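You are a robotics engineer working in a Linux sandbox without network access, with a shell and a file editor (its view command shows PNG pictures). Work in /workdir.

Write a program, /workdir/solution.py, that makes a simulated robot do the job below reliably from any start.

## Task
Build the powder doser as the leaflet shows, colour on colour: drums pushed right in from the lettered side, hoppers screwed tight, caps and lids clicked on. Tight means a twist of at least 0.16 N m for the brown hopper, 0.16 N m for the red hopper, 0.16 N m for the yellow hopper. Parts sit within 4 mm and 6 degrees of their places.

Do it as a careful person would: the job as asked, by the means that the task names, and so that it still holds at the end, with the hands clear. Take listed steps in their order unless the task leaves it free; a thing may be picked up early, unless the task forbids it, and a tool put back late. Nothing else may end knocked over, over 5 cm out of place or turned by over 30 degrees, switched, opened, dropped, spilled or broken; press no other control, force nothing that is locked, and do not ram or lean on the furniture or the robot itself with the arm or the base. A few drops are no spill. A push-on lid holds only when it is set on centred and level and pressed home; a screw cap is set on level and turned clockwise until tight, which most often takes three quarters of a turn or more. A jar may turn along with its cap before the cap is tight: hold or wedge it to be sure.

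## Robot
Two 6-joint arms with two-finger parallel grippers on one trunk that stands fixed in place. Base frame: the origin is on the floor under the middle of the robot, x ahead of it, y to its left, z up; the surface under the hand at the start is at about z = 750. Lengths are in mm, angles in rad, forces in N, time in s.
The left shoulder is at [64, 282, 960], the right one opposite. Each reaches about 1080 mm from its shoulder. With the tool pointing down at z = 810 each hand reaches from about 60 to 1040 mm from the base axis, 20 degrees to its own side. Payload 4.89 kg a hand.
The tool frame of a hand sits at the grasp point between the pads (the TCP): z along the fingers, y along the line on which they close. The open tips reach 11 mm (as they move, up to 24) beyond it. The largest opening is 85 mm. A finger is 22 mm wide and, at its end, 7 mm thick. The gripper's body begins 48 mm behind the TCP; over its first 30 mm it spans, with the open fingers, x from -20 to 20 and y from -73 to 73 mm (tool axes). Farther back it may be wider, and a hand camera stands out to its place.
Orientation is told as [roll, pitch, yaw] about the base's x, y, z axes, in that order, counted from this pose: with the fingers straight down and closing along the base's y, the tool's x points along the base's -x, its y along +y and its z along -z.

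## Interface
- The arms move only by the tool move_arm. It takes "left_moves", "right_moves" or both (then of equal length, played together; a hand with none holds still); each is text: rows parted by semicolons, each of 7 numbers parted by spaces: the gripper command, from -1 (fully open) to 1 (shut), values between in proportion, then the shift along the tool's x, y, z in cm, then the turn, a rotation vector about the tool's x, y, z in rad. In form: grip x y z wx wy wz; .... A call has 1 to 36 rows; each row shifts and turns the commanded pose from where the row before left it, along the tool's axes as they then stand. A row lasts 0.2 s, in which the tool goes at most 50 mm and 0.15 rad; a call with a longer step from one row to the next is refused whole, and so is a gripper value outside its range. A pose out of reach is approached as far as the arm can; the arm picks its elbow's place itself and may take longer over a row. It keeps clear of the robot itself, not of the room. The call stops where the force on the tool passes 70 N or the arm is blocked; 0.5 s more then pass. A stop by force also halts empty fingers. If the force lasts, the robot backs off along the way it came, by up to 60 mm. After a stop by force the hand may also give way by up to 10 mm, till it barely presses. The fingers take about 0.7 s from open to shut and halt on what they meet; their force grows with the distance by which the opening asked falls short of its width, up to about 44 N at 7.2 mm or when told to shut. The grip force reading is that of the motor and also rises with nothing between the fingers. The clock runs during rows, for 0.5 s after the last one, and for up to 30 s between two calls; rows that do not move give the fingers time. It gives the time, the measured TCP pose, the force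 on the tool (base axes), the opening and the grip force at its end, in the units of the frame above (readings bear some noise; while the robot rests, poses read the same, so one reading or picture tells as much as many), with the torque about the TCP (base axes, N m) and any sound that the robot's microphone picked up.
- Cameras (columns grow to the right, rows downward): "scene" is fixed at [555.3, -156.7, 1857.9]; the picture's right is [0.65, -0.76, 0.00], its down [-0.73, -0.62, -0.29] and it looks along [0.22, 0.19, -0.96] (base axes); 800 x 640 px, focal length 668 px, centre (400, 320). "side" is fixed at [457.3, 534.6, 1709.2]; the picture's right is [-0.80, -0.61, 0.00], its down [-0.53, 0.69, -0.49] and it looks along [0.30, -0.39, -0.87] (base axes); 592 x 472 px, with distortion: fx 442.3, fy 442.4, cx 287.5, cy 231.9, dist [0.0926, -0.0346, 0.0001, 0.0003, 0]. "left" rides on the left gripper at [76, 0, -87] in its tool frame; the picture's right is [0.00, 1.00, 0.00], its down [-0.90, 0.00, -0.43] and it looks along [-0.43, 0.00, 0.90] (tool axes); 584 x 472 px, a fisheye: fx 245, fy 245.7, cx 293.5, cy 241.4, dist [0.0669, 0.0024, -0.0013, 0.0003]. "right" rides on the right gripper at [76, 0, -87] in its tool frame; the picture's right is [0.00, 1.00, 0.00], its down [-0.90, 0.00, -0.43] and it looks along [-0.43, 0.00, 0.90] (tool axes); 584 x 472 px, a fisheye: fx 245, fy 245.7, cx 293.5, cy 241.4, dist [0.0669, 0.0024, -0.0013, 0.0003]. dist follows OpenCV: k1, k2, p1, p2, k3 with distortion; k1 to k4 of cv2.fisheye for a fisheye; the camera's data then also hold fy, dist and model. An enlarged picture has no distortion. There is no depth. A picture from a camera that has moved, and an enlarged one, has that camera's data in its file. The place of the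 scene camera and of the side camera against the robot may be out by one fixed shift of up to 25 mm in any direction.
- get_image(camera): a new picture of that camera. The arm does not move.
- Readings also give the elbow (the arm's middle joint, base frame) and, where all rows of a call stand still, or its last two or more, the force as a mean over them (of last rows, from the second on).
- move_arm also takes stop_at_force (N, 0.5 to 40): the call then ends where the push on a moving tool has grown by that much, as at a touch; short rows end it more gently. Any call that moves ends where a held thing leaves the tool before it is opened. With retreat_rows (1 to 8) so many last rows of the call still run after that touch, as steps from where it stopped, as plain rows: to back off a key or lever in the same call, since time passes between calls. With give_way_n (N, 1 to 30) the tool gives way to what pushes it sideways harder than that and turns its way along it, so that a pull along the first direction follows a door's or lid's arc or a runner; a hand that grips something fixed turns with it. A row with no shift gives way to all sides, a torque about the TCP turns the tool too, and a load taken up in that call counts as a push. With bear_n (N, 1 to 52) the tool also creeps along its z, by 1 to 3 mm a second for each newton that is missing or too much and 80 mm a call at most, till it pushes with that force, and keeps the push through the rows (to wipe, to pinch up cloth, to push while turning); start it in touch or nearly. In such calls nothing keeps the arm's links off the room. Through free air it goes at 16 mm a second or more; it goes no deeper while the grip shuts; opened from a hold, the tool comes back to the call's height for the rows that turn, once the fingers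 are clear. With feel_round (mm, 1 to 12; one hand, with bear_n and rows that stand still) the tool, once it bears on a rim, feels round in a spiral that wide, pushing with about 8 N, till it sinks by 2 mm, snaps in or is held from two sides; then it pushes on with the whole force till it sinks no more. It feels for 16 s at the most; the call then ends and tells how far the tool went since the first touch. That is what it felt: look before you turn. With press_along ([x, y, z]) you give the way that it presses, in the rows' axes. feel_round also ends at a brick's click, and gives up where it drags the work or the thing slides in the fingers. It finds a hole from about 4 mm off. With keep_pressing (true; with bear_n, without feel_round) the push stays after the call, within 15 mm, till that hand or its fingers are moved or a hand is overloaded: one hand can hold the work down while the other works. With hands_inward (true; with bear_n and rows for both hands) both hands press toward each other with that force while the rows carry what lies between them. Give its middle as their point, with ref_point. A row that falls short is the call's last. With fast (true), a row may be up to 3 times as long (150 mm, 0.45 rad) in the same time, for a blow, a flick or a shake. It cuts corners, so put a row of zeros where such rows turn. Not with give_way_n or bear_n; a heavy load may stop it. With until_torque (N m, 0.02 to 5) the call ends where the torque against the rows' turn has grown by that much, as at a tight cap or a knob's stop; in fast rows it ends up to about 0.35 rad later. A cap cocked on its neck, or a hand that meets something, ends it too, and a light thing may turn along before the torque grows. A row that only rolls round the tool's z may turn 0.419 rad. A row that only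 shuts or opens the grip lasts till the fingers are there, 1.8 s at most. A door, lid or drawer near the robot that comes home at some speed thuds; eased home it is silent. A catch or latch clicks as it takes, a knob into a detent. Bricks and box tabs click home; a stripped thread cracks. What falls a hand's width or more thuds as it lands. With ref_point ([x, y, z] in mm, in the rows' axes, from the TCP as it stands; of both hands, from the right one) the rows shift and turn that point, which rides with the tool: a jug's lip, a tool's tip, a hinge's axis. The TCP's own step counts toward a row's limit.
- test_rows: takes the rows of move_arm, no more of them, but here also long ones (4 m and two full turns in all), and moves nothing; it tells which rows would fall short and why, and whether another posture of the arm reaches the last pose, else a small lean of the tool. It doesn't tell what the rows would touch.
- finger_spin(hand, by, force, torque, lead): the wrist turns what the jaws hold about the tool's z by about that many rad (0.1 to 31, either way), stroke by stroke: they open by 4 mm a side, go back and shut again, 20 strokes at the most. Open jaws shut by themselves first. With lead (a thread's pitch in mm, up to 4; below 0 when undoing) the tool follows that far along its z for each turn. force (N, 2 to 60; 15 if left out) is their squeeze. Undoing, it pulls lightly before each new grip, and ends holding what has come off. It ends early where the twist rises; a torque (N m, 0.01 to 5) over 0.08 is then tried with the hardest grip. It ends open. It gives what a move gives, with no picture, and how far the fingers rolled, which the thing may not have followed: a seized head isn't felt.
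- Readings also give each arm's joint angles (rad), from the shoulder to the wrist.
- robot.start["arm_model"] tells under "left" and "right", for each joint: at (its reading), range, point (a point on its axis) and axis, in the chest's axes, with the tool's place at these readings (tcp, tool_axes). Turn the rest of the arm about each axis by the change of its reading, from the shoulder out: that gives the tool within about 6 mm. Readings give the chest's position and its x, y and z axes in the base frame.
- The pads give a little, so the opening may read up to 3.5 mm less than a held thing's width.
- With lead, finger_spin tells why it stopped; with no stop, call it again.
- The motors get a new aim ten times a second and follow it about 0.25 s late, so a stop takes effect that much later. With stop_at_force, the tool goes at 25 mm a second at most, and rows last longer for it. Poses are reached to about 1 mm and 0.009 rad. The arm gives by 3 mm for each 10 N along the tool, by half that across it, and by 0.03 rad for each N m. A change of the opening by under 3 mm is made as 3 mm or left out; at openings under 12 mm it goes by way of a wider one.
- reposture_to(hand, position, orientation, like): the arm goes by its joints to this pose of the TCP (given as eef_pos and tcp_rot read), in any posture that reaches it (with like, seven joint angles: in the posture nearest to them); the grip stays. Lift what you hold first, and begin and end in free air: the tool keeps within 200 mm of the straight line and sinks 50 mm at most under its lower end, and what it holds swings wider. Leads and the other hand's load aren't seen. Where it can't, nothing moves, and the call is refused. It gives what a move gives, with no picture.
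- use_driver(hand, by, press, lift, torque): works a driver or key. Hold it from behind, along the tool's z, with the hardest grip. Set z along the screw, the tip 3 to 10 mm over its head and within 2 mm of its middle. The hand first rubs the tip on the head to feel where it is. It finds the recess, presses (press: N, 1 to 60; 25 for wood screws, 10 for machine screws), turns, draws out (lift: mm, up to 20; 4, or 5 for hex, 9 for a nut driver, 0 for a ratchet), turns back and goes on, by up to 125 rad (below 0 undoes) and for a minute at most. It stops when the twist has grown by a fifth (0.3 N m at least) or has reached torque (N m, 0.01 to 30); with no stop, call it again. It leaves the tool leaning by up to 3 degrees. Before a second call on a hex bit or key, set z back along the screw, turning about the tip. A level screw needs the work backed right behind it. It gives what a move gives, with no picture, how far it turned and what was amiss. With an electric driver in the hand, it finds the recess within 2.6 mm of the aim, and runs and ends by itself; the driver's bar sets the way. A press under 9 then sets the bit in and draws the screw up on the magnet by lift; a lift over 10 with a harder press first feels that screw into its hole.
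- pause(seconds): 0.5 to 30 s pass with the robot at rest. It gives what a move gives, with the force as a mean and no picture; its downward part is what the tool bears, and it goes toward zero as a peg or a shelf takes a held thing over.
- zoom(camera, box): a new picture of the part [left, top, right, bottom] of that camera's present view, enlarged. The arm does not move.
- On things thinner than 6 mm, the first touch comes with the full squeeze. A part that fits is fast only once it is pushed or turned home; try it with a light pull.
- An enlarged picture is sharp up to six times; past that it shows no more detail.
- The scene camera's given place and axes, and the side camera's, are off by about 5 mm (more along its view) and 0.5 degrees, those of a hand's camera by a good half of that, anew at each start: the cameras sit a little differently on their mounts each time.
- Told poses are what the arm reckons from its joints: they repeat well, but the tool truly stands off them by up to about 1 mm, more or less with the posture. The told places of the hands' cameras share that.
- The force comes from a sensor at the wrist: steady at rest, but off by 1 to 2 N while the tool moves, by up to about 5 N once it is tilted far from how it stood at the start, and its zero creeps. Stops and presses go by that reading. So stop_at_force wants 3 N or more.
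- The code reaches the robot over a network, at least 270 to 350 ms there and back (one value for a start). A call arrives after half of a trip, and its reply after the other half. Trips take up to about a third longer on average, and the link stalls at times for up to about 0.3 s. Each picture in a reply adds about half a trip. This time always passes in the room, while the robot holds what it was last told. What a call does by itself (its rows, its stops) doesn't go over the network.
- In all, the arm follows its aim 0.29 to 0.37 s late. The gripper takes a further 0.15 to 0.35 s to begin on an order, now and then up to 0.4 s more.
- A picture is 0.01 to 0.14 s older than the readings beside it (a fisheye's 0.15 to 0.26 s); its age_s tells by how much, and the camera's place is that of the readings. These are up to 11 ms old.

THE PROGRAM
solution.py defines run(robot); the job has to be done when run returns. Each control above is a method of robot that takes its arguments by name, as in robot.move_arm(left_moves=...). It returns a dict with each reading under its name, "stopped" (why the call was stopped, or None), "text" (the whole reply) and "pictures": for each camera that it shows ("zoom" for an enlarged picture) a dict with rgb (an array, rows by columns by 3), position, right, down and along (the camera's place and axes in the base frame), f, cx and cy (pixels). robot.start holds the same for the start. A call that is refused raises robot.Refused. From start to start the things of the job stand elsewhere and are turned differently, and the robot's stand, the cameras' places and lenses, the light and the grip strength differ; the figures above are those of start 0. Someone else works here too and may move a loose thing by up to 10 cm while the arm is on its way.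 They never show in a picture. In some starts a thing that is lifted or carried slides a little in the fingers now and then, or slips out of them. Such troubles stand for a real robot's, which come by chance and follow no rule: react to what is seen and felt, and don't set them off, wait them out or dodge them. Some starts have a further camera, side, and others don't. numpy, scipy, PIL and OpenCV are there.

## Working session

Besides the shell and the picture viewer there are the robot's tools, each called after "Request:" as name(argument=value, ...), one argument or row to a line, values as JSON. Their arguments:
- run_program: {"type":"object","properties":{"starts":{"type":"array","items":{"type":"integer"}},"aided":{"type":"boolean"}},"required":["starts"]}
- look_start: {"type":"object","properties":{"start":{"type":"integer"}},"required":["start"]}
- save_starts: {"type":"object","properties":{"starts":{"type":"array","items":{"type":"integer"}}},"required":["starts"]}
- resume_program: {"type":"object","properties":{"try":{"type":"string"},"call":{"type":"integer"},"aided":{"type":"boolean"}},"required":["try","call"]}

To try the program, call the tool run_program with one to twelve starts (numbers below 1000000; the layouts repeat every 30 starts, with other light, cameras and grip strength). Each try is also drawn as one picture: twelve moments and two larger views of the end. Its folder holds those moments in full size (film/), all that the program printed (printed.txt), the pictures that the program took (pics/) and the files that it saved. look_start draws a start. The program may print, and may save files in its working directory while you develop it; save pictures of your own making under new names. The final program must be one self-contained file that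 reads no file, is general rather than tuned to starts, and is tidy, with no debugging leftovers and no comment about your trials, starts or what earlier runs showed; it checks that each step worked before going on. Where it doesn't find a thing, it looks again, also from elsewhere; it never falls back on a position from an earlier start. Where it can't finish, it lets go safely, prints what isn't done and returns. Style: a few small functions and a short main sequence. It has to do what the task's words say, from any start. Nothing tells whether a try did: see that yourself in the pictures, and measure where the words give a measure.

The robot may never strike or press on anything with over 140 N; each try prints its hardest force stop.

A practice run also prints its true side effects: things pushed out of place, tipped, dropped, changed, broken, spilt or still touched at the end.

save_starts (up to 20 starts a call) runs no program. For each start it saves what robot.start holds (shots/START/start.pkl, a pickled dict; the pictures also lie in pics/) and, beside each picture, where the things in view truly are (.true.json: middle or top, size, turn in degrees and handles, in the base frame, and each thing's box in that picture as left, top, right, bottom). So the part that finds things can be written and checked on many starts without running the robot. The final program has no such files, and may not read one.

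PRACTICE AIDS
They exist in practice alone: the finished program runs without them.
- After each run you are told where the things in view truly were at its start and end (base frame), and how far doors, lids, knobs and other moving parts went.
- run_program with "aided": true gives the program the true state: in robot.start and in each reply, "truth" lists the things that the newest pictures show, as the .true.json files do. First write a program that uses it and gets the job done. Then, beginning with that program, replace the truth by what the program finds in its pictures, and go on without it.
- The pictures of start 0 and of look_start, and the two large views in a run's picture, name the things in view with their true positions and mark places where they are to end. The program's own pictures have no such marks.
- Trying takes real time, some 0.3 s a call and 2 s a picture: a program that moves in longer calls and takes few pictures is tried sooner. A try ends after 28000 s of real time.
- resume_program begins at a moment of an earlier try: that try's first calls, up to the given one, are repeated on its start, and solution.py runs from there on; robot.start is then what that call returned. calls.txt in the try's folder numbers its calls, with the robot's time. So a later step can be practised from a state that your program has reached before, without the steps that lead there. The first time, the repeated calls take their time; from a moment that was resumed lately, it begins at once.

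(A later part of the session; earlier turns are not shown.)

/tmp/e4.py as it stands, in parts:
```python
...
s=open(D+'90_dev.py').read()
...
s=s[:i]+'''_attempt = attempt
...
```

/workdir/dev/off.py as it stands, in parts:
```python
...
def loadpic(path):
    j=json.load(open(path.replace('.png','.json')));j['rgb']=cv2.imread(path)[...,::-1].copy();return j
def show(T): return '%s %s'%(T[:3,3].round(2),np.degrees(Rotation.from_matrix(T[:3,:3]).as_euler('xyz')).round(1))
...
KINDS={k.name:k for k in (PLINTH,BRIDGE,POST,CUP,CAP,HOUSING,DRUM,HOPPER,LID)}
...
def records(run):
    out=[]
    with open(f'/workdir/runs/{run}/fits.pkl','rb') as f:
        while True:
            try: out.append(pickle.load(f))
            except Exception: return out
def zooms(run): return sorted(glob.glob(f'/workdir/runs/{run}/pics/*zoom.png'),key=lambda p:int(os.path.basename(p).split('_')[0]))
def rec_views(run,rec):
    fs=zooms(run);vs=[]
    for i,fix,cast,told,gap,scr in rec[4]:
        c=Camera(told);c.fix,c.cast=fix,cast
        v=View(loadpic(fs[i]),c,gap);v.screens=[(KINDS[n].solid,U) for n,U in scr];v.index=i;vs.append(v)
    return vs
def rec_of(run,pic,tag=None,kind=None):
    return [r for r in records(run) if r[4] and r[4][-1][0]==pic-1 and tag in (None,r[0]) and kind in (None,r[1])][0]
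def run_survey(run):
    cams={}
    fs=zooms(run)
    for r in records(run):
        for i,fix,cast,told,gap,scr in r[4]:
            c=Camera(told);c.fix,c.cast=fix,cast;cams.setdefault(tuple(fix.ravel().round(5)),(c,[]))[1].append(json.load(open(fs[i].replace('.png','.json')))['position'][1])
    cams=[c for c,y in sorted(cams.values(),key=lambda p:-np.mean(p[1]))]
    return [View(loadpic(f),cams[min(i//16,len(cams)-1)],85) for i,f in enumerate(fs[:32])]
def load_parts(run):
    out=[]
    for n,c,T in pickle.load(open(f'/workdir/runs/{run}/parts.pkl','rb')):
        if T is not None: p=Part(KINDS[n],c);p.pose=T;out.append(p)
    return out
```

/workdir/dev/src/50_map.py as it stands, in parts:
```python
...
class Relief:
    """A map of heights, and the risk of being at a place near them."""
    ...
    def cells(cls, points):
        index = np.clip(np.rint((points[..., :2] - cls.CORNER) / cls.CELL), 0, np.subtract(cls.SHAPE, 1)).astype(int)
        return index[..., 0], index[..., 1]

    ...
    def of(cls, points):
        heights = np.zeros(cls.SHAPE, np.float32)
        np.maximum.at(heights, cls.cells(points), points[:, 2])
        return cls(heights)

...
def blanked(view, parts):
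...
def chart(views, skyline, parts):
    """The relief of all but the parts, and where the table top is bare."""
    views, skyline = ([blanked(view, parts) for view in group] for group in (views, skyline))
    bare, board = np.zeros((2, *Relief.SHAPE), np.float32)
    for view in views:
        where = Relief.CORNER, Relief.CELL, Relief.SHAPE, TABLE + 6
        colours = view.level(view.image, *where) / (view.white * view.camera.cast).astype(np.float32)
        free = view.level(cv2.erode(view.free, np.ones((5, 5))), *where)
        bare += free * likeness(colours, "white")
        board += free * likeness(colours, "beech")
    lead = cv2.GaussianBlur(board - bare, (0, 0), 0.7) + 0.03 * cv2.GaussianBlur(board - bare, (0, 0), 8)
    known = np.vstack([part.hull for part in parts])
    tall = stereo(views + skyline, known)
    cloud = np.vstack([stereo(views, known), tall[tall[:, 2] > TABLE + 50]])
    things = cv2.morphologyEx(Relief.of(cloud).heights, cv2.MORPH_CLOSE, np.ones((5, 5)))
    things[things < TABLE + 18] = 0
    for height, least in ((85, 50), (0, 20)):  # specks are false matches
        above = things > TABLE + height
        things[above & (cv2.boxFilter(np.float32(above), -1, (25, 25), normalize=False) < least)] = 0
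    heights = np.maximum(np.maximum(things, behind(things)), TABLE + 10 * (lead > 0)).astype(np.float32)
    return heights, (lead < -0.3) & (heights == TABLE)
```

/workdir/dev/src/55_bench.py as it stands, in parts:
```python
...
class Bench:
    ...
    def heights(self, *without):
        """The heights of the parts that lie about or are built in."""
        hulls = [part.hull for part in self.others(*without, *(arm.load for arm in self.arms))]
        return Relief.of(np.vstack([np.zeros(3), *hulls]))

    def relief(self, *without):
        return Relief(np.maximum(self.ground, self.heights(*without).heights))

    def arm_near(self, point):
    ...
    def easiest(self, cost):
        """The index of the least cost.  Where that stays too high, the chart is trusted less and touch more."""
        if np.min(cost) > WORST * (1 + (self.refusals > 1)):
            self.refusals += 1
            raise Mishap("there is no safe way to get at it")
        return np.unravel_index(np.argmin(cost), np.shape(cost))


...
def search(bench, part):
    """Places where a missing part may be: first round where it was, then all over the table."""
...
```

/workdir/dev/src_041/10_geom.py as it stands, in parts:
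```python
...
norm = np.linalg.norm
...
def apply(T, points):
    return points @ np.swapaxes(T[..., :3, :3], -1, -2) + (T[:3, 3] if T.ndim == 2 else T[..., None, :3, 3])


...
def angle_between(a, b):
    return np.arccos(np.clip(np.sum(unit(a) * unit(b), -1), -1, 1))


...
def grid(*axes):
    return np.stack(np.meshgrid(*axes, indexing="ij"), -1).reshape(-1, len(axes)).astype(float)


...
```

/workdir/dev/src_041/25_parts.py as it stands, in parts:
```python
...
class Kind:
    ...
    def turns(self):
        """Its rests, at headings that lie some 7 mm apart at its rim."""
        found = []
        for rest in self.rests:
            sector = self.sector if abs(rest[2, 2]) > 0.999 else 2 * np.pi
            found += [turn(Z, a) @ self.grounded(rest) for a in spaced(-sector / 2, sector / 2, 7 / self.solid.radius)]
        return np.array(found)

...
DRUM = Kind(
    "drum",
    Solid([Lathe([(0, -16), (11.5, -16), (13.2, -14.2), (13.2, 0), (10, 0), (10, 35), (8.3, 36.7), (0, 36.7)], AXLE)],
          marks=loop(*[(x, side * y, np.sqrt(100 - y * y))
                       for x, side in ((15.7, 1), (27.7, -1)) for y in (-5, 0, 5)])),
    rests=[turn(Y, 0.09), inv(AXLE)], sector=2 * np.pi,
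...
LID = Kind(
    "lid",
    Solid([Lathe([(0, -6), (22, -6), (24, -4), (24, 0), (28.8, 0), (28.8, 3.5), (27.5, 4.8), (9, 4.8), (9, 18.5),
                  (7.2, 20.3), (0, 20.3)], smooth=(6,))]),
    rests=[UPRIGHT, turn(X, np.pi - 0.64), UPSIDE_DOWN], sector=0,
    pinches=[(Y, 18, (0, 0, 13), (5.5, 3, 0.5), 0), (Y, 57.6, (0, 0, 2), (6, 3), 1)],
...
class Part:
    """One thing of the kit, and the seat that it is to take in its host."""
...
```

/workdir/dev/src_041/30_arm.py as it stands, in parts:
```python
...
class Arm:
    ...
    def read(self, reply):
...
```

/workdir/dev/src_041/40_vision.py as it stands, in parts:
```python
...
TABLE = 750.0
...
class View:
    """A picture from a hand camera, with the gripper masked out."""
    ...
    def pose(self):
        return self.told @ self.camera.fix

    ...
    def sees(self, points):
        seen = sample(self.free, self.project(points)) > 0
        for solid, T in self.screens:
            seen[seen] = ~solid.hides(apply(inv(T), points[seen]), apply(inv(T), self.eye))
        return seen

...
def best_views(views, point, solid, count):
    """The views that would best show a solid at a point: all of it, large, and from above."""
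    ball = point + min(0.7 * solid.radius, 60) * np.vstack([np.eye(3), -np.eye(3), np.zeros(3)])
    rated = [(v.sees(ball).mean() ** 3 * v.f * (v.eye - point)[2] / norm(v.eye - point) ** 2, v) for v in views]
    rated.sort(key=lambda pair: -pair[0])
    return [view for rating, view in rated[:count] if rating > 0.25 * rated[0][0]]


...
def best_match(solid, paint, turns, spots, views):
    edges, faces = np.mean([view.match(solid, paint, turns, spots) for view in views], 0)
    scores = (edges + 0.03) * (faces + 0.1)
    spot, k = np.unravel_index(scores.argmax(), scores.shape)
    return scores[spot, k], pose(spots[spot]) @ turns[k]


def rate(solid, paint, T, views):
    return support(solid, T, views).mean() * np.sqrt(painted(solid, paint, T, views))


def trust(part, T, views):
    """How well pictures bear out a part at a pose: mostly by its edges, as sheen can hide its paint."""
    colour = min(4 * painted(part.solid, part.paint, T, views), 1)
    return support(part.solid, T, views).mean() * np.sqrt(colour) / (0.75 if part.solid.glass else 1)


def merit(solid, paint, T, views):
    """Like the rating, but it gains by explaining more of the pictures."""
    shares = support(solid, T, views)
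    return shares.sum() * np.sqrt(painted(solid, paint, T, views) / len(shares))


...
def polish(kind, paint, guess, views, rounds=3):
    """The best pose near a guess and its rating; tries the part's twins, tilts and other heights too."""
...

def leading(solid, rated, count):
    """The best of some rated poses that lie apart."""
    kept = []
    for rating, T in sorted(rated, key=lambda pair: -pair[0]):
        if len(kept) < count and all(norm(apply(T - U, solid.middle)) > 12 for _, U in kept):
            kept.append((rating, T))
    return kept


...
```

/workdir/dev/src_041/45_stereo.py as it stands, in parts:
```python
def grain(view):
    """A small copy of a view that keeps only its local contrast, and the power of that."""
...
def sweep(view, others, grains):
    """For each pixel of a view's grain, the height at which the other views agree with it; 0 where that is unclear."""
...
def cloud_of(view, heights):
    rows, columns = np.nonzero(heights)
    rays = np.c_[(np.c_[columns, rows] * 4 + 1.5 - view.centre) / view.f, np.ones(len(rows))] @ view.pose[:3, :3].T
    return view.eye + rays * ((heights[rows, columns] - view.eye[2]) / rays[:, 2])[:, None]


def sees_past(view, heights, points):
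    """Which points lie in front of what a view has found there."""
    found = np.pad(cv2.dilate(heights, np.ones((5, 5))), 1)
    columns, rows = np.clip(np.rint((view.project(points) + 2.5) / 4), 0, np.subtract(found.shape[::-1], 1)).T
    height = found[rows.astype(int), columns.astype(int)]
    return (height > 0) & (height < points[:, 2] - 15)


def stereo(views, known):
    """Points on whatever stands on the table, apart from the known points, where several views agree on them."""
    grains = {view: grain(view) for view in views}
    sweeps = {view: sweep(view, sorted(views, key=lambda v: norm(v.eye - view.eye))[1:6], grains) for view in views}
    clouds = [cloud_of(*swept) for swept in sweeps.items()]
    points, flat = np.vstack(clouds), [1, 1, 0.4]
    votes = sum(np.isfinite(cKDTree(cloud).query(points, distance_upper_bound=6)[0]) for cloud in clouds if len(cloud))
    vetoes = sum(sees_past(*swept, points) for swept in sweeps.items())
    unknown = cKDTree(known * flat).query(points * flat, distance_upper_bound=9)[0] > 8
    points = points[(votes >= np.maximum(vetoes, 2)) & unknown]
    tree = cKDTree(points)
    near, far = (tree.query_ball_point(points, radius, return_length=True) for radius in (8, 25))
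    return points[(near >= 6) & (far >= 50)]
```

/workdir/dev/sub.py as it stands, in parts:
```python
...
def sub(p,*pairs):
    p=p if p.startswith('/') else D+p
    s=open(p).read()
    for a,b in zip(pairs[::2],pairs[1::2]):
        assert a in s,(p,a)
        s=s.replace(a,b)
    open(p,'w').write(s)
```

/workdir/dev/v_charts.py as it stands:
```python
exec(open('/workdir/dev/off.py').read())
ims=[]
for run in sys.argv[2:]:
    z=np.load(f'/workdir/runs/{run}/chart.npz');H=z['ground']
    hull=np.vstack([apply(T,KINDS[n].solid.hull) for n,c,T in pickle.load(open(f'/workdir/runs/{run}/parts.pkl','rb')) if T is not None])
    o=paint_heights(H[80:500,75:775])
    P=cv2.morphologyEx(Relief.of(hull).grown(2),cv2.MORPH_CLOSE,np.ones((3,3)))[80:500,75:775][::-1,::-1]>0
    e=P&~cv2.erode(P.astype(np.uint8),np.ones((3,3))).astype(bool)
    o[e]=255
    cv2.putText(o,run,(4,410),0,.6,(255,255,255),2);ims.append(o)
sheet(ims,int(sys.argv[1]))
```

View /tmp/m1.png

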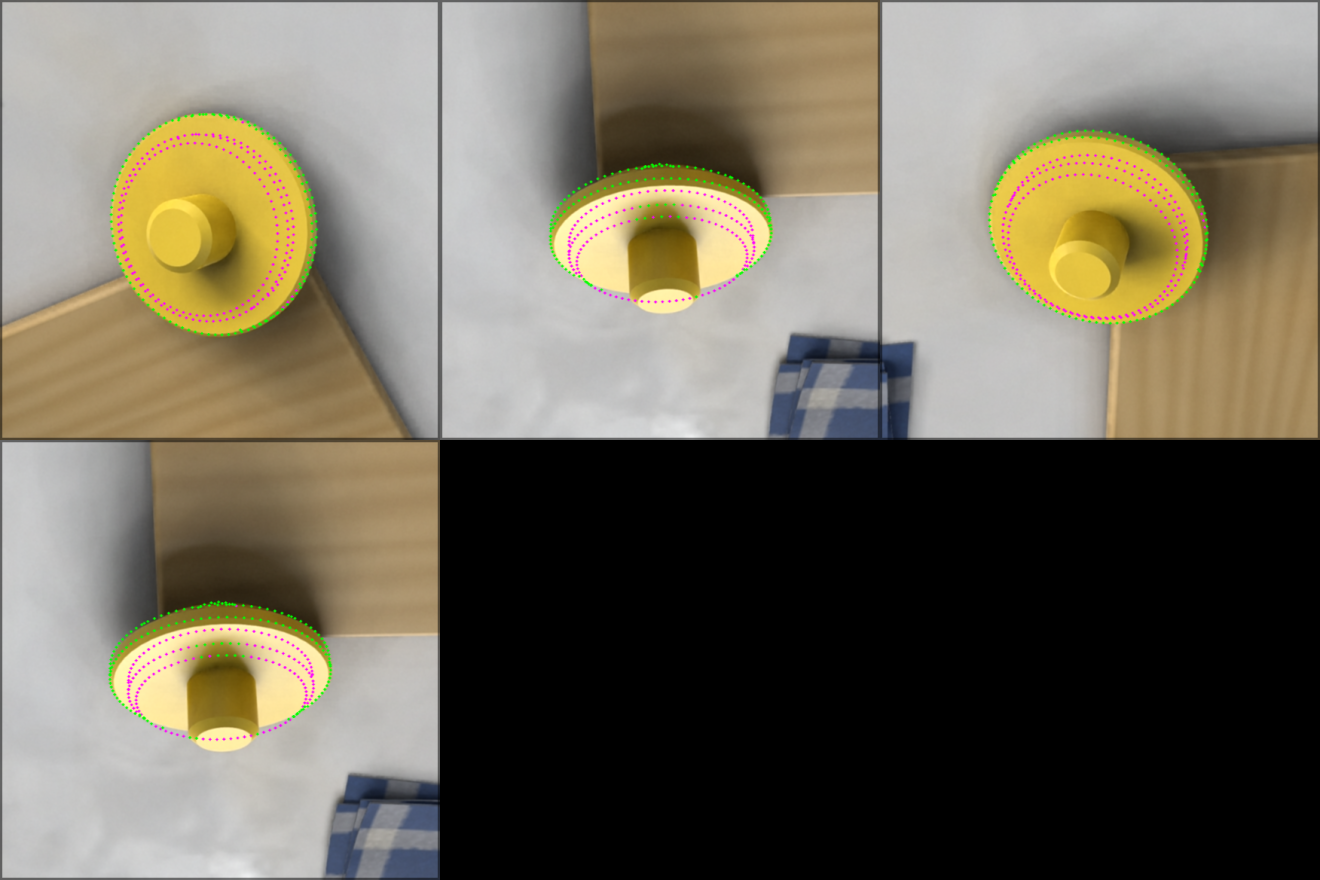

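View /tmp/m2.png

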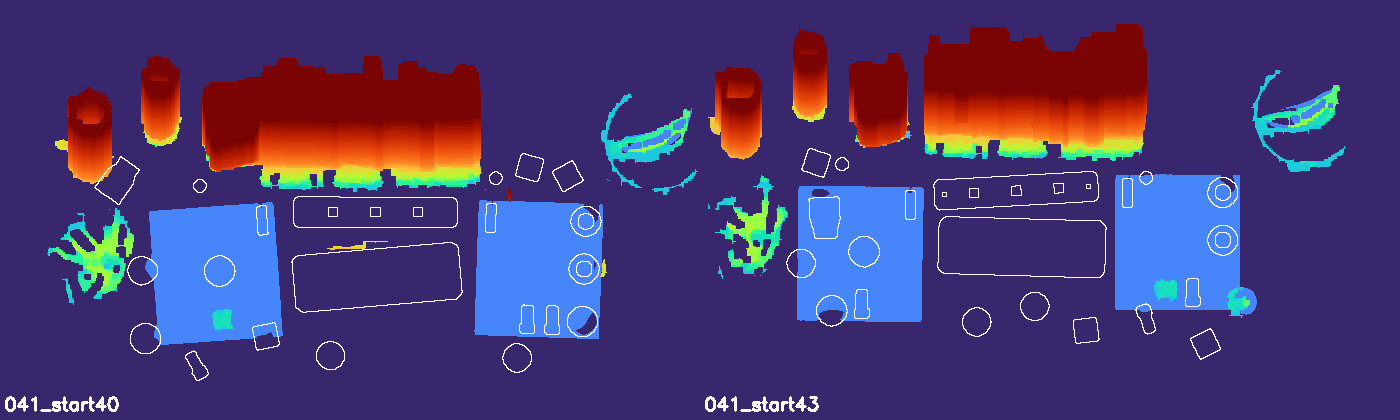

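```bash
cd /workdir; export OMP_NUM_THREADS=1; cat > dev/s_slid.py <<'E'
import glob,re,sys
import numpy as np
for f in sorted(sum([glob.glob(f'/workdir/runs/{r}_start*/log.txt') for r in sys.argv[1:]],[])):
    L=open(f).read().split('\n');lift=None;n=0
    for i,l in enumerate(L):
        if ' clasp ' in l: lift=int(l.split()[0]);n=0;cl=l.split('clasp')[1][:48]
        m=re.search(r'in hand (.*?) r(\S+) (DOUBT)? ?slid \[(.*?)\] \[(.*?)\]',l)
        if m:
            n+=1;d=np.array(m[4].split(),float);a=np.array(m[5].split(),float)
            if np.linalg.norm(d)>3.5 or np.abs(a).max()>6 or m[3]:
                nxt=[x for x in L[i+1:i+14] if 'MISHAP' in x or 'STEP' in x or 'set down' in x or 'in hand' in x][:1]
                print(f.split('/')[3],'+%ds #%d'%(int(l.split()[0])-lift,n),m[1],m[2],m[3] or '',d,a,'->',re.sub(r' +',' ',nxt[0])[:90] if nxt else '')
        if 'slipped' in l and 'MISHAP' in l: print(f.split('/')[3],'   SLIP +%ds after %d looks'%(int(l.split()[0])-lift,n),cl,'|',L[i-1].split(' p')[1][4:110].strip())
E
python dev/s_slid.py 033 034 041 | cut -c1-230
```

```text
033_start0    SLIP +5s after 1 looks  right red housing gap 43.9/43.6 lean 0.26 [ 691 | move_arm {} stopped in row 7 (right hand): the held thing left the tool; the commanded
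033_start0    SLIP +2s after 0 looks  left brown housing gap 43.9/43.6 lean 0.00 [579 | move_arm {} stopped in row 5 (left hand): the held thing left the tool; the commanded
033_start0    SLIP +2s after 0 looks  right drum gap 26.0/26.4 lean 0.26 [ 732.5 -299 | move_arm {} stopped in row 5 (right hand): the held thing left the tool; the commanded
033_start1 +4s #2 upright 0.39  [-3.7  0.1 -0.5] [  0.  -26.4   0. ] ->  409 c187 p73 MISHAP the left arm was held up (stopped in row 4 (left hand): the force on 
033_start12 +9s #2 red housing 0.64  [0.8 1.1 5.9] [0.1 0.2 0.1] ->  738 c355 p126 in hand red housing r0.64 slid [ 0.4 -0.4 0.3] [-0.1 0.3 -0. ] true-err [-0
033_start14 +7s #2 yellow housing 0.49  [-0.3  0.   3.7] [ 0. -0. -0.] ->  837 c398 p141 in hand yellow housing r0.48 slid [0. 0.2 0.2] [0. 0.1 0. ] true-err [ 0. 1
033_start14 +9s #2 yellow housing 0.54  [0.4 0.5 3.8] [ 0.1 -1.  -0. ] ->  890 c421 p149 in hand yellow housing r0.58 slid [ 0.6 -0.1 -0.2] [-0. -0. -0.] true-err [
033_start3    SLIP +5s after 1 looks  right red housing gap 44.1/43.6 lean 0.26 [ 780 | move_arm {} stopped in row 8 (right hand): the held thing left the tool; the commanded
033_start3 +7s #2 yellow housing 0.61  [0.6 0.7 7.1] [ 0.1 -0.1 -0.1] ->  968 c454 p161 in hand yellow housing r0.62 slid [ 0.3 0.2 -0.8] [ 0.1 -0.4 -0. ] true-err
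033_start3 +2s #1 red hopper 0.43  [ 0.6  0.3 -3.8] [ 0.2 -1.   0.2] ->  1401 c650 p207 in hand red hopper r0.53 slid [-2.8 -0.5 -2. ] [ -0.1 -11.2 -0.1] 
033_start3 +8s #2 red hopper 0.53  [-2.8 -0.5 -2. ] [ -0.1 -11.2  -0.1] ->  1403 c652 p208 in hand red hopper r0.41 slid [-0.5 -0. 0.7] [-0. -0.4 -0. ] 
033_start3 +8s #2 red hopper 0.55  [-3.9 -0.3 -2.3] [ -0.  -10.5  -0.1] ->  1677 c733 p219 in hand red hopper r0.61 slid [ 3. -0.3 2.6] [-0. 10.5 -0. ] 
033_start3 +11s #3 red hopper 0.61  [ 3.  -0.3  2.6] [-0.  10.5 -0. ] -> 
033_start3 +8s #2 brown hopper 0.88  [ 4.2 -0.  -0.7] [-0.  -4.3  0. ] ->  1864 c796 p235 in hand brown hopper r0.96 slid [-0. -0.1 0.1] [ 0. -0.2 -0. ] true-err [ 
033_start4 +18s #3 drum 0.55  [ 0.6  0.5 -7. ] [  0.  -12.4  -0.1] ->  1678 c707 p218 set down drum None
033_start4 +21s #4 drum 0.59  [ 1.9  0.5 -3.3] [  0.  -11.   -0.1] ->  1681 c709 p219 set down drum None
033_start5 +2s #1 upright 0.47  [6.  0.2 0.6] [-0.   1.8  0. ] ->  407 c204 p82 in hand upright r0.49 slid [-0.3 -0.1 0.8] [ 0.1 0.9 -0. ] true-err [ 0.2 -0
033_start5 +2s #1 red hopper 0.69  [ 1.8 -0.  -3.4] [-0.  -0.8 -0. ] ->  1316 c632 p200 in hand red hopper r0.87 slid [ 0.3 -0.5 -0.1] [0. 0.2 0. ] 
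033_start5 +2s #1 brown hopper 0.37  [ 0.3  0.3 -4.8] [ 0.  -0.9  0.1] ->  1472 c681 p212 in hand brown hopper r0.62 slid [ 1.1 -0.5 3.4] [ 0. -0.1 0.1] true-err [-
033_start5 +8s #2 brown hopper 0.62  [ 1.1 -0.5  3.4] [ 0.  -0.1  0.1] ->  1474 c683 p213 in hand brown hopper r0.70 slid [ 0.1 -0.5 0.3] [ 0.1 -0.2 0.3] true-err [
033_start8 +10s #3 brown hopper 0.36  [ 9.7 -0.1 -0.3] [-0.   0.3  0.1] -> 
033_start8    SLIP +1s after 0 looks  right yellow hopper gap 56.3/56.4 lean 0.71 [ 7 | move_arm {} stopped in row 5 (right hand): the held thing left the tool; the commanded
033_start8    SLIP +6s after 1 looks  left brown lid gap 17.6/18.0 lean 0.36 [631.5 5 | move_arm {} stopped in row 9 (left hand): the held thing left the tool; the commanded
033_start9 +2s #1 cap 0.77  [ 0.  -0.   3.8] [ 0.  1. -0.] ->  715 c340 p118 in hand cap r0.77 slid [ 0.1 -0. -0.3] [ 0. 0.3 -0. ] true-err [1.3 0.8 0.3
033_start9 +8s #2 yellow hopper 0.57  [-1.8 -0.1  6.6] [-0.   0.1 -0. ] ->  1700 c718 p221 in hand yellow hopper r0.66 slid [-0.7 -0. 0.7] [-0.1 1.1 -0.1] 
034_start10 +4s #1 upright 0.56  [-1.3  1.   3.8] [0.1 1.2 0.1] ->  399 c188 p73 in hand upright r0.66 slid [ 0.4 -0.4 -0.9] [ 0.1 -0.2 -0.1] true-err [ 1.6 
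034_start10    SLIP +4s after 0 looks  right bridge gap 56.0/56.0 lean 0.01 [825.3 -79 | move_arm {'stop_at_force': 15} stopped in row 6 (right hand): the held thing left the tool; the comman
034_start10    SLIP +7s after 1 looks  right drum gap 25.2/26.4 lean 0.01 [ 589.  -395 | move_arm {} stopped in row 7 (right hand): the held thing left the tool; the commanded
034_start11 +4s #1 upright 0.66  [-0.9 -0.2 14.1] [-0.2  0.9  0. ] ->  392 c184 p73 in hand upright r0.70 slid [-0.3 -0.3 0.1] [-0.2 0.3 -0. ] true-err [ 1.9 -0
034_start11 +5s #1 upright 0.66  [-1.6 -0.5  7.9] [-0.1  0.5 -0.1] ->  444 c210 p81 in hand upright r0.78 slid [ 1.7 -0.2 -5.1] [ 0. 0.2 -0. ] true-err [ 1.5 -0
034_start11 +8s #2 upright 0.78  [ 1.7 -0.2 -5.1] [ 0.   0.2 -0. ] ->  447 c212 p82 in hand upright r0.78 slid [ 0.3 0.3 -0.5] [ 0. -0.3 0. ] true-err [ 1. -0.7
034_start11    SLIP +7s after 1 looks  left brown hopper gap 56.2/56.4 lean 0.79 [527. | move_arm {} stopped in row 5 (left hand): the held thing left the tool; the commanded
034_start16 +4s #1 upright 0.57  [-1.4 -0.8  3.6] [-0.   1.2 -0.1] ->  383 c185 p73 in hand upright r0.64 slid [ 1.1 -0.2 -0.8] [-0.1 -0.2 0. ] true-err [ 0.6 -
034_start16 +8s #2 bridge 0.68  [0.  0.  4.5] [-0.  -0.9  0.1] ->  512 c247 p90 in hand bridge r0.65 slid [-0.2 -0.1 0.7] [-0.1 -0. 0.1] true-err [ 0.1 -1. 
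034_start16    SLIP +7s after 1 looks  left red lid gap 18.0/18.0 lean 0.01 [754.1 358 | move_arm {} stopped in row 4 (left hand): the held thing left the tool; the commanded
034_start2 +5s #1 upright 0.53  [-2.5 -0.8  4.8] [-0.3 -0.3 -0. ] ->  799 c394 p167 in hand upright r0.55 slid [ 1.2 -0.3 -1.3] [ 0. -1.2 -0.1] true-err [ 0.1 
034_start6    SLIP +9s after 1 looks  left brown housing gap 44.0/43.6 lean 0.01 [692 | move_arm {} stopped in row 5 (left hand): the held thing left the tool; the commanded
034_start6 +5s #1 brown housing 0.61  [-4.9  0.5  9.7] [0.  2.3 0. ] ->  948 c421 p148 in hand brown housing r0.65 slid [-0.8 -0.1 0.9] [ 0. -1. -0.] true-err [-0
034_start6    SLIP +7s after 1 looks  right yellow housing gap 44.0/43.6 lean 0.01 [  | move_arm {} stopped in row 5 (right hand): the held thing left the tool; the commanded
041_start30 +4s #1 upright 0.53  [-1.7 -0.7  5.6] [-0.2 -0.7 -0.1] ->  671 c324 p123 in hand upright r0.61 slid [ 1. -0.1 -1.2] [ 0. -0.4 -0. ] true-err [ 2.5 -
041_start30 +9s #2 yellow housing 0.63  [-0.9  1.   0.3] [0.2 6.5 0. ] ->  1078 c512 p179 in hand yellow housing r0.65 slid [ 0.4 0.1 -0.2] [-0. -0.5 0. ] true-err 
041_start31 +5s #1 upright 0.63  [-1.3  0.9  3.2] [0.1 1.1 0.1] ->  556 c278 p113 in hand upright r0.65 slid [ 0.4 0. -0.8] [ 0.1 -0. -0. ] true-err [ 1.1 1.
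041_start39 +5s #1 cup 0.65  [-0.1  0.2  3.9] [-0.1 -0.5 -0. ] ->  462 c239 p100 in hand cup r0.66 slid [-0.2 -0.1 0.1] [-0.1 0.2 -0. ] true-err [-0.3 0.3 -
041_start39    SLIP +2s after 0 looks  right cap gap 22.1/22.6 lean 0.26 [ 908.2 -253. | move_arm {'stop_at_force': 15} stopped in row 4 (right hand): the held thing left the tool; the comma
041_start39 +4s #1 red housing 0.73  [-0.4  0.1 24.8] [-0.1 -0.3  0.1] ->  907 c455 p161 MISHAP the red housing slipped out of the fingers
041_start39    SLIP +10s after 1 looks  right red housing gap 43.9/43.6 lean 0.01 [646. | 
041_start44    SLIP +8s after 1 looks  left brown hopper gap 56.4/56.4 lean 0.25 [894. | move_arm {} stopped in row 5 (left hand): the held thing left the tool; the commanded
041_start44 +9s #2 red lid 0.76  [ 0.4 -0.   3.5] [ 0.   0.1 -0. ] ->  2133 c863 p269 in hand red lid r0.75 slid [-0.2 0.1 0.2] [ 0. 0. -0.] 
```

```bash
cd /workdir; export OMP_NUM_THREADS=1; grep -n -B6 -A32 "hopper slipped" runs/041_start44/log.txt | cut -c1-200; cat > /tmp/c2.py <<'E'
exec(open('/workdir/dev/off.py').read())
def stereo2(views, known):
    grains = {view: grain(view) for view in views}
    sweeps = {view: sweep(view, sorted(views, key=lambda v: norm(v.eye - view.eye))[1:6], grains) for view in views}
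    clouds = [cloud_of(*swept) for swept in sweeps.items()]
    points, flat = np.vstack(clouds), [1, 1, 0.4]
    votes = sum(np.isfinite(cKDTree(cloud).query(points, distance_upper_bound=6)[0]) for cloud in clouds if len(cloud))
    vetoes = sum(sees_past(*swept, points) for swept in sweeps.items())
    unknown = cKDTree(known * flat).query(points * flat, distance_upper_bound=9)[0] > 8
    seen=sum(v.sees(points).astype(int) for v in views)
    src=np.concatenate([np.full(len(c),i) for i,c in enumerate(clouds)])
    return np.c_[points,votes,vetoes,seen,src][unknown&(votes>=2)]
for run in sys.argv[1:]:
    sv=run_survey(run);fs=zooms(run);parts=load_parts(run)
    sky=[View(loadpic(f),sv[-(i//15)].camera,85) for i,f in enumerate(fs[42:72])]
    views,sky=([blanked(v,parts) for v in g] for g in (sv,sky));known=np.vstack([p.hull for p in parts])
    pickle.dump((stereo2(views,known),stereo2(views+sky,known)),open(f'/tmp/cloud_{run}.pkl','wb'))
E
(python /tmp/c2.py 041_start{30,31,35,36,38} &  python /tmp/c2.py 041_start{39,40,41,43,44}; wait); ls /tmp/cloud_041*
```

```text
355-  1640 c701 p224   clasp left brown hopper gap 56.4/56.4 lean 0.25 [894.4 466.1 789.4] F [ 0.6 -0.3  3.2]
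356-  1644 c703 p224   lifted [-0. -0. 41.]
357-  1644 c704 p225   in hand brown hopper r0.72  slid [0.3 0.4 0.1] [-0.   0.  -0.3] true-err [-0.1  1.1 -0.5]
358-  1644 c704 p225   set down brown hopper 2
359-  1644 c704 p225   cost set_down 0.0
360-  1648 c705 p225      move_arm {} stopped in row 5 (left hand): the held thing left the tool; the commanded pose is now the measured one 
361:  1648 c705 p225 MISHAP the brown hopper slipped out of the fingers
362-  1648 c705 p225 STEP advance brown hopper 85.0 wall 2996 cpu 163
363-  1658 c711 p227   examine brown hopper r0.13 n2 [884.7 423.2 927.3] [-85.2 -17.9  99.7] moved 313.3 true-err [-38.1 118.5 150.4]
364-  1678 c719 p231   sight hopper brown 0.38@[884 298 780] 0.08@[824 287 764] 0.04@[718 372 770]
365-  1696 c723 p233   examine brown hopper r0.91 n2 [844.5 293.4 781.4] [ 92.5 -16.2  95.4] moved 1.4 true-err [-0.1  0.6 -0.3]
366-  1696 c723 p233   cost plan 25.8
367-  1696 c723 p233 MISHAP there is no safe way to get at it
368-  1696 c723 p233 STEP advance brown hopper 85.0 wall 3063 cpu 169
369-  1714 c729 p235   examine brown hopper r0.80 n2 [844.7 293.5 781.6] [ 93.3 -32.1  94.3] moved 27.8 true-err [ 0.1  0.7 -0.3]
370-  1714 c729 p235   cost plan 25.2
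371-  1714 c729 p235 MISHAP there is no safe way to get at it
372-  1714 c729 p235 STEP advance brown hopper 85.0 wall 3085 cpu 169
373-  1733 c735 p237   examine brown hopper r0.80 n2 [844.7 293.4 781.5] [ 93.1 -32.1  94.3] moved 0.3 true-err [ 0.1  0.5 -0.3]
374-  1733 c735 p237   cost plan 25.3
375-  1744 c738 p238   refit brown hopper True r0.91 n444 moved [-0.3  0.2  0.2] 0.1 true-err [-0.2  0.8 -0.1]
376-  1753 c742 p238   clasp left brown hopper gap 55.6/56.4 lean 0.86 [882.4 306.2 789.5] F [-1.7 -1.   2.5]
377-  1758 c744 p238   lifted [-20.   0.  42.]
378-  1758 c745 p239   in hand brown hopper r0.69  slid [-0.3  0.8 -0.4] [0.1 0.2 0.2] true-err [-0.3  1.3  0.4]
379-  1758 c745 p239   set down brown hopper 2
380-  1758 c745 p239   cost set_down 0.3
381-  1768 c747 p239   feel set_down False short [ 0.6  0.6 -0.5] F [-0.5 -1.1 -0.2] lean 0.52 
382-  1772 c749 p239   feel set_down True short [ 0.6  0.5 12.7] F [-0.2 -0.1  0. ] lean 0.53 
383-  1782 c755 p241   examine brown hopper r0.96 n2 [498.5  65.5 778.3] [ -91.2  -88.9 -103.8] moved 27.9 true-err [-0.2  1.2  0.3]
384-  1782 c755 p241   cost plan 2.7
385-  1788 c757 p242   refit brown hopper True r0.93 n378 moved [ 0.1 -0.1 -0.2] 0.0 true-err [-0.1  1.   0.1]
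386-  1796 c760 p242   clasp left brown hopper gap 55.6/56.4 lean 0.59 [547.5  49.6 787.4] F [ 0.1 -1.3 -0.1]
387-  1801 c762 p242   lifted [-15.  14.  42.]
388-  1801 c763 p243   in hand brown hopper r0.68  slid [-0.   1.   1.5] [-0. -0.  0.] true-err [ 0.1  0.6 -0.1]
389-  1801 c763 p243   cost join 1.3
390-  1801 c763 p243   outlook [0. 0. 0.] lean 1.05
391-  1807 c765 p244   in hand brown hopper r0.66  slid [-0.1 -0.6 -0.9] [-0.   0.2  0. ] true-err [0.1 0.2 0.3]
392-  1807 c765 p244   refit brown housing True r0.61 n254 moved [-0.1 -0.9  0.1] 0.8 true-err [ 0.3 -0.1 -0.1]
393-  1811 c767 p245   in hand brown hopper r0.70  slid [ 0.3 -0.  -0. ] [-0.  -0.2  0.1] true-err [-0.1  0.4  0. ]Traceback (most recent call last):
  File "/tmp/c2.py", line 17, in <module>
    pickle.dump((stereo2(views,known),stereo2(views+sky,known)),open(f'/tmp/cloud_{run}.pkl','wb'))
                 ~~~~~~~^^^^^^^^^^^^^
  File "/tmp/c2.py", line 10, in stereo2
    seen=sum(v.sees(points).astype(int) for v in views)
  File "/tmp/c2.py", line 10, in <genexpr>
    seen=sum(v.sees(points).astype(int) for v in views)
             ~~~~~~^^^^^^^^
  File "/workdir/dev/src/40_vision.py", line 89, in sees
    seen = sample(self.free, self.project(points)) > 0
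           ~~~~~~^^^^^^^^^^^^^^^^^^^^^^^^^^^^^^^^^
  File "/workdir/dev/src/40_vision.py", line 29, in sample
    found = cv2.remap(image, maps, None, cv2.INTER_LINEAR, borderMode=cv2.BORDER_CONSTANT)
cv2.error: OpenCV(4.12.0) /io/opencv/modules/imgproc/src/imgwarp.cpp:1713: error: (-215:Assertion failed) dst.cols < SHRT_MAX && dst.rows < SHRT_MAX && src.cols < SHRT_MAX && src.rows < SHRT_MAX in function 'remap'

Traceback (most recent call last):
  File "/tmp/c2.py", line 17, in <module>
    pickle.dump((stereo2(views,known),stereo2(views+sky,known)),open(f'/tmp/cloud_{run}.pkl','wb'))
                 ~~~~~~~^^^^^^^^^^^^^
  File "/tmp/c2.py", line 10, in stereo2
    seen=sum(v.sees(points).astype(int) for v in views)
  File "/tmp/c2.py", line 10, in <genexpr>
    seen=sum(v.sees(points).astype(int) for v in views)
             ~~~~~~^^^^^^^^
  File "/workdir/dev/src/40_vision.py", line 89, in sees
    seen = sample(self.free, self.project(points)) > 0
           ~~~~~~^^^^^^^^^^^^^^^^^^^^^^^^^^^^^^^^^
  File "/workdir/dev/src/40_vision.py", line 29, in sample
    found = cv2.remap(image, maps, None, cv2.INTER_LINEAR, borderMode=cv2.BORDER_CONSTANT)
cv2.error: OpenCV(4.12.0) /io/opencv/modules/imgproc/src/imgwarp.cpp:1713: error: (-215:Assertion failed) dst.cols < SHRT_MAX && dst.rows < SHRT_MAX && src.cols < SHRT_MAX && src.rows < SHRT_MAX in function 'remap'

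ls: cannot access '/tmp/cloud_041*': No such file or directory
```

```bash
cd /workdir; export OMP_NUM_THREADS=1; sed -i 's/seen=sum(v.sees(points).astype(int) for v in views)/seen=sum((np.abs(v.project(points)-292).max(1)<290).astype(int) for v in views)/' /tmp/c2.py; (python /tmp/c2.py 041_start{30,31,35,36,38} &  python /tmp/c2.py 041_start{39,40,41,43,44}; wait); cat > /tmp/c3.py <<'E'
exec(open('/workdir/dev/off.py').read())
def filt(c):
    c=c[c[:,3]>=np.maximum(c[:,4],2)];t=cKDTree(c[:,:3]);near,far=(t.query_ball_point(c[:,:3],r,return_length=True) for r in (8,25));return c[(near>=6)&(far>=50)]
for f in sorted(glob.glob('/tmp/cloud_041*')):
    low,tall=map(filt,pickle.load(open(f,'rb')));c=np.vstack([low,tall[tall[:,2]>TABLE+50]]);c=c[c[:,2]>TABLE+58]
    t=cv2.morphologyEx(Relief.of(c[:,:3]).heights,cv2.MORPH_CLOSE,np.ones((5,5)));m=(t>0).astype(np.uint8)
    n,lab=cv2.connectedComponents(cv2.dilate(m,np.ones((7,7))));L=lab[Relief.cells(c)];print(f[-15:-4])
    for k in range(1,n):
        q=c[L==k];a=((lab==k)&(m>0))
        if a.sum()<2000: print('    area %4d at %s h%d ext %s  votes med %.0f max %d veto %.1f seen %.0f nsrc %d'%(a.sum(),q[:,:2].mean(0).round(),q[:,2].max(),np.ptp(q[:,:2],axis=0).round(),np.median(q[:,3]),q[:,3].max(),q[:,4].mean(),np.median(q[:,5]),len(set(q[:,6]))))
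E
python /tmp/c3.py
```

```text
041_start30
    area    1 at [844. 592.] h810 ext [0. 0.]  votes med 4 max 4 veto 0.0 seen 10 nsrc 1
    area  368 at [1060.  606.] h850 ext [64. 80.]  votes med 5 max 9 veto 0.0 seen 11 nsrc 10
    area   12 at [1091.  662.] h835 ext [12. 19.]  votes med 3 max 5 veto 0.0 seen 11 nsrc 5
    area  714 at [1145.  481.] h875 ext [76. 78.]  votes med 6 max 12 veto 0.3 seen 15 nsrc 14
041_start31
    area   30 at [800. 555.] h810 ext [14.  9.]  votes med 4 max 5 veto 1.3 seen 10 nsrc 4
    area    1 at [846. 548.] h810 ext [0. 0.]  votes med 4 max 4 veto 0.0 seen 11 nsrc 1
    area  450 at [1011.  550.] h855 ext [81. 80.]  votes med 6 max 11 veto 0.1 seen 12 nsrc 12
    area  152 at [1047.  603.] h845 ext [29. 44.]  votes med 5 max 9 veto 0.2 seen 11 nsrc 10
    area  518 at [1082.  424.] h870 ext [62. 69.]  votes med 6 max 16 veto 0.2 seen 17 nsrc 17
041_start35
    area  500 at [963. 603.] h850 ext [83. 79.]  votes med 7 max 10 veto 0.1 seen 11 nsrc 12
    area  174 at [997. 658.] h845 ext [34. 38.]  votes med 5 max 9 veto 0.0 seen 10 nsrc 9
    area  782 at [1038.  481.] h875 ext [84. 71.]  votes med 6 max 13 veto 0.3 seen 14 nsrc 17
041_start36
    area   17 at [ 730. -236.] h965 ext [16.  3.]  votes med 2 max 2 veto 1.0 seen 4 nsrc 2
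    area    3 at [750. 542.] h810 ext [3. 1.]  votes med 4 max 4 veto 0.0 seen 8 nsrc 1
    area    1 at [791. 549.] h810 ext [0. 0.]  votes med 6 max 6 veto 0.0 seen 10 nsrc 1
    area  746 at [968. 561.] h850 ext [ 87. 105.]  votes med 6 max 11 veto 0.2 seen 12 nsrc 13
    area 1772 at [981. 291.] h965 ext [ 96. 112.]  votes med 8 max 18 veto 0.2 seen 14 nsrc 22
    area  750 at [1042.  427.] h870 ext [82. 74.]  votes med 7 max 13 veto 0.2 seen 17 nsrc 16
041_start38
    area    4 at [751. 641.] h810 ext [7. 1.]  votes med 3 max 3 veto 0.0 seen 5 nsrc 1
    area  476 at [961. 652.] h855 ext [78. 75.]  votes med 5 max 9 veto 0.1 seen 8 nsrc 9
    area 1773 at [983. 388.] h960 ext [ 96. 122.]  votes med 8 max 17 veto 0.2 seen 14 nsrc 21
    area   54 at [994. 698.] h840 ext [21. 23.]  votes med 5 max 7 veto 0.0 seen 8 nsrc 7
    area  764 at [1038.  528.] h870 ext [82. 72.]  votes med 5 max 13 veto 0.3 seen 12 nsrc 14
041_start39
    area    2 at [747. 603.] h810 ext [2. 0.]  votes med 2 max 2 veto 0.0 seen 5 nsrc 1
    area    1 at [790. 595.] h810 ext [0. 0.]  votes med 3 max 3 veto 0.0 seen 10 nsrc 1
    area  833 at [972. 614.] h850 ext [ 84. 103.]  votes med 6 max 10 veto 0.2 seen 10 nsrc 12
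    area 1914 at [980. 334.] h960 ext [ 98. 121.]  votes med 9 max 17 veto 0.2 seen 14 nsrc 22
    area  525 at [1030.  472.] h875 ext [71. 69.]  votes med 5 max 14 veto 0.5 seen 15 nsrc 15
041_start40
    area   63 at [ 710. -509.] h830 ext [35. 11.]  votes med 5 max 6 veto 0.3 seen 6 nsrc 6
    area  159 at [752.   6.] h850 ext [18. 92.]  votes med 3 max 4 veto 1.8 seen 10 nsrc 4
    area   93 at [ 857. -320.] h1025 ext [69. 25.]  votes med 2 max 3 veto 0.6 seen 9 nsrc 3
    area 1024 at [927. 519.] h855 ext [ 99. 116.]  votes med 8 max 14 veto 0.1 seen 13 nsrc 14
    area  815 at [985. 376.] h870 ext [84. 74.]  votes med 7 max 18 veto 0.3 seen 17 nsrc 21
041_start41
    area  480 at [963. 651.] h850 ext [84. 78.]  votes med 6 max 8 veto 0.0 seen 8 nsrc 9
    area   67 at [995. 700.] h840 ext [24. 19.]  votes med 6 max 7 veto 0.1 seen 7 nsrc 7
    area  761 at [1041.  526.] h870 ext [81. 72.]  votes med 5 max 13 veto 0.3 seen 12 nsrc 13
041_start43
    area    3 at [747. 602.] h810 ext [5. 0.]  votes med 2 max 2 veto 0.0 seen 5 nsrc 2
    area  892 at [970. 615.] h850 ext [ 88. 106.]  votes med 6 max 10 veto 0.1 seen 10 nsrc 13
    area 1791 at [980. 336.] h960 ext [ 91. 119.]  votes med 9 max 16 veto 0.2 seen 14 nsrc 22
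    area  790 at [1040.  480.] h875 ext [84. 67.]  votes med 5 max 14 veto 0.2 seen 14 nsrc 15
041_start44
    area   11 at [695. 603.] h815 ext [15.  5.]  votes med 2 max 4 veto 0.7 seen 5 nsrc 4
    area   28 at [757.  43.] h820 ext [ 5. 33.]  votes med 3 max 4 veto 2.2 seen 12 nsrc 3
    area  870 at [928. 616.] h850 ext [ 88. 106.]  votes med 6 max 11 veto 0.0 seen 10 nsrc 12
    area  681 at [986. 476.] h870 ext [79. 73.]  votes med 6 max 15 veto 0.4 seen 15 nsrc 17
```

```bash
cd /workdir; export OMP_NUM_THREADS=1; python - <<'E'
exec(open('/workdir/dev/sub.py').read())
sub('45_stereo.py','''def stereo(views, known):
    """Points on whatever stands on the table, apart from the known points, where several views agree on them."""''','''def stereo(views, known, quorum):
    """Points on whatever stands on the table, apart from the known points, where so many views agree on some of it."""''',
'''    points = points[(votes >= np.maximum(vetoes, 2)) & unknown]
''','''    backed = np.isfinite(cKDTree(points[votes >= quorum]).query(points, distance_upper_bound=15)[0])
    points = points[(votes >= np.maximum(vetoes, 2)) & unknown & backed]
''')
sub('50_map.py','''    tall = stereo(views + skyline, known)
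    cloud = np.vstack([stereo(views, known), tall[tall[:, 2] > TABLE + 50]])
''','''    low, tall = stereo(views, known, 2), stereo(views + skyline, known, 5)
    cloud = np.vstack([low[low[:, 2] < TABLE + 58], tall[tall[:, 2] > TABLE + 50]])
''','''    for height, least in ((85, 50), (0, 20)):  # specks are false matches
        above = things > TABLE + height
        things[above & (cv2.boxFilter(np.float32(above), -1, (25, 25), normalize=False) < least)] = 0
''','''    things[cv2.boxFilter(np.sign(things), -1, (25, 25), normalize=False) < 20] = 0  # specks are false matches
''')
sub('55_bench.py','''        return Relief(np.maximum(self.ground, self.heights(*without).heights))
''','''        """The heights of everything; while they leave no way, thin streaks are taken for false matches."""
        ground = cv2.morphologyEx(self.ground, cv2.MORPH_OPEN, np.ones((7, 7))) if self.refusals else self.ground
        return Relief(np.maximum(ground, self.heights(*without).heights))
''','''The index of the least cost.  Where that stays too high, the chart is trusted less and touch more.''','''The index of the least cost.  Where that stays too high, a tighter way is tried, by touch.''')
sub('40_vision.py','''def leading(solid''','''def reconsider(kind, paint, guess, views):
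    """Like polish; where the outcome is poor, it tries each way in which the part could lie at that place."""
    solid, found = kind.solid, [polish(kind, paint, guess, views)]
    if found[0][0] < 0.4:
        spots = np.r_[apply(guess, solid.middle)[:2], TABLE] + grid(*[range(-12, 13, 4)] * 2, (0, 5, 10))
        rests = np.round(kind.turns[:, 2, 2], 2)
        guesses = [best_match(solid, paint, kind.turns[rests == rest], spots, views)[1] for rest in np.unique(rests)]
        found += [polish(kind, paint, T, views) for T in guesses]
    return max(found, key=lambda pair: merit(solid, paint, pair[1], views))


def leading(solid''')
E
cat > /tmp/r1.py <<'E'
exec(open('/workdir/dev/off.py').read())
run='041_start43'
for pic in (321,323,357,393):
    r=rec_of(run,pic,'examine');v=rec_views(run,r);p=Part(LID,'yellow');t=time.time()
    x,T=reconsider(LID,'yellow',r[3],v);print(pic,'%.2f -> %.2f'%(trust(p,r[3],v),trust(p,T,v)),'rate %.2f'%x,show(T),'%.1fs'%(time.time()-t))
sv=run_survey(run);near=best_views(sv,np.array([645,-387,765.]),LID.solid,4);x,T=reconsider(LID,'yellow',r[3],near);print('survey',x,show(T))
# recovery from a wrong rest on recorded close views
rng=np.random.default_rng(0);res={}
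for run in ['041_start30','041_start38']:
  for r in records(run):
    if r[0]=='examine' and r[1] not in('plinth','bridge') and r[3][2,3]<850 and abs(r[3][1,3]-50)>190:
        k=KINDS[r[1]];v=rec_views(run,r);p=Part(k,r[2]);m=apply(r[3],k.solid.middle)
        wrong=[U for U in k.turns if abs(U[2,2]-r[3][2,2])>.3]
        if not wrong: continue
        G=wrong[rng.integers(len(wrong))];G=pose(m-apply(G,k.solid.middle)+rng.normal(0,3,3))@G
        a=polish(k,r[2],G,v);b=reconsider(k,r[2],G,v)
        ok=lambda T: norm(apply(T,k.solid.middle)-m)<2.5 and (angle_between(T[:3,2],r[3][:3,2])<.15 or k is DRUM)
        res.setdefault(k.name,[]).append('%s%s(%.2f/%.2f)'%('+' if ok(a[1]) else '-','+' if ok(b[1]) else '-',a[0],rate(k.solid,r[2],r[3],v)))
for k,v in res.items(): print(k,*v)
E
python /tmp/r1.py
```

```text
321 0.20 -> 0.22 rate 0.15 [ 998.13 -452.97  770.65] [ 143.7    2.3 -114.1] 1.3s
323 0.37 -> 0.80 rate 0.56 [ 644.83 -388.24  762.66] [20.9 -1.5  3.5] 1.1s
357 0.40 -> 0.81 rate 0.58 [ 644.53 -388.18  763.13] [21.2 -1.3  3.4] 1.3s
393 0.39 -> 0.81 rate 0.57 [ 644.68 -388.04  762.87] [21.1 -0.1 -0. ] 1.3s
survey 0.40305871008205846 [ 644.79 -388.25  763.56] [21.8  0.1 -0.1]
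cup ++(0.50/0.57) -+(0.29/0.55) -+(0.24/0.55)
upright -+(0.15/0.62) -+(0.14/0.49) -+(0.11/0.56) -+(0.22/0.63)
cap ++(0.64/0.62) ++(0.39/0.41) -+(0.25/0.46) ++(0.45/0.46)
housing ++(0.43/0.43) ++(0.44/0.45) ++(0.41/0.49)
drum -+(0.25/0.43) -+(0.26/0.65) -+(0.18/0.70) -+(0.16/0.69) -+(0.16/0.66) -+(0.14/0.59) -+(0.19/0.62)
hopper -+(0.08/0.35) -+(0.20/0.46) -+(0.10/0.39) -+(0.08/0.49) -+(0.12/0.42) -+(0.13/0.45)
lid -+(0.26/0.64) -+(0.26/0.58) -+(0.31/0.55) -+(0.19/0.62) -+(0.18/0.55) -+(0.34/0.68)
```

```bash
cd /workdir; export OMP_NUM_THREADS=1; cat > dev/rechart.py <<'E'
exec(open('/workdir/dev/off.py').read())
for run in sys.argv[1:]:
    sv=run_survey(run);fs=zooms(run);parts=load_parts(run)
    sky=[View(loadpic(f),sv[-(i//15)].camera,85) for i,f in enumerate(fs[42:72])]
    g,b=chart(sv,sky,parts);np.savez_compressed(f'/workdir/runs/{run}/chart2.npz',ground=g,bare=b)
E
sed -i "s#z=np.load(f'/workdir/runs/{run}/chart.npz')#z=np.load(sorted(glob.glob(f'/workdir/runs/{run}/chart*.npz'))[-1])#" dev/v_charts.py
(python dev/rechart.py 041_start{30,31,36} &  python dev/rechart.py 041_start{40,41,44}; wait); python dev/v_charts.py 2 041_start{30,31,36,40,41,44}
```

```text
(no output)
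```

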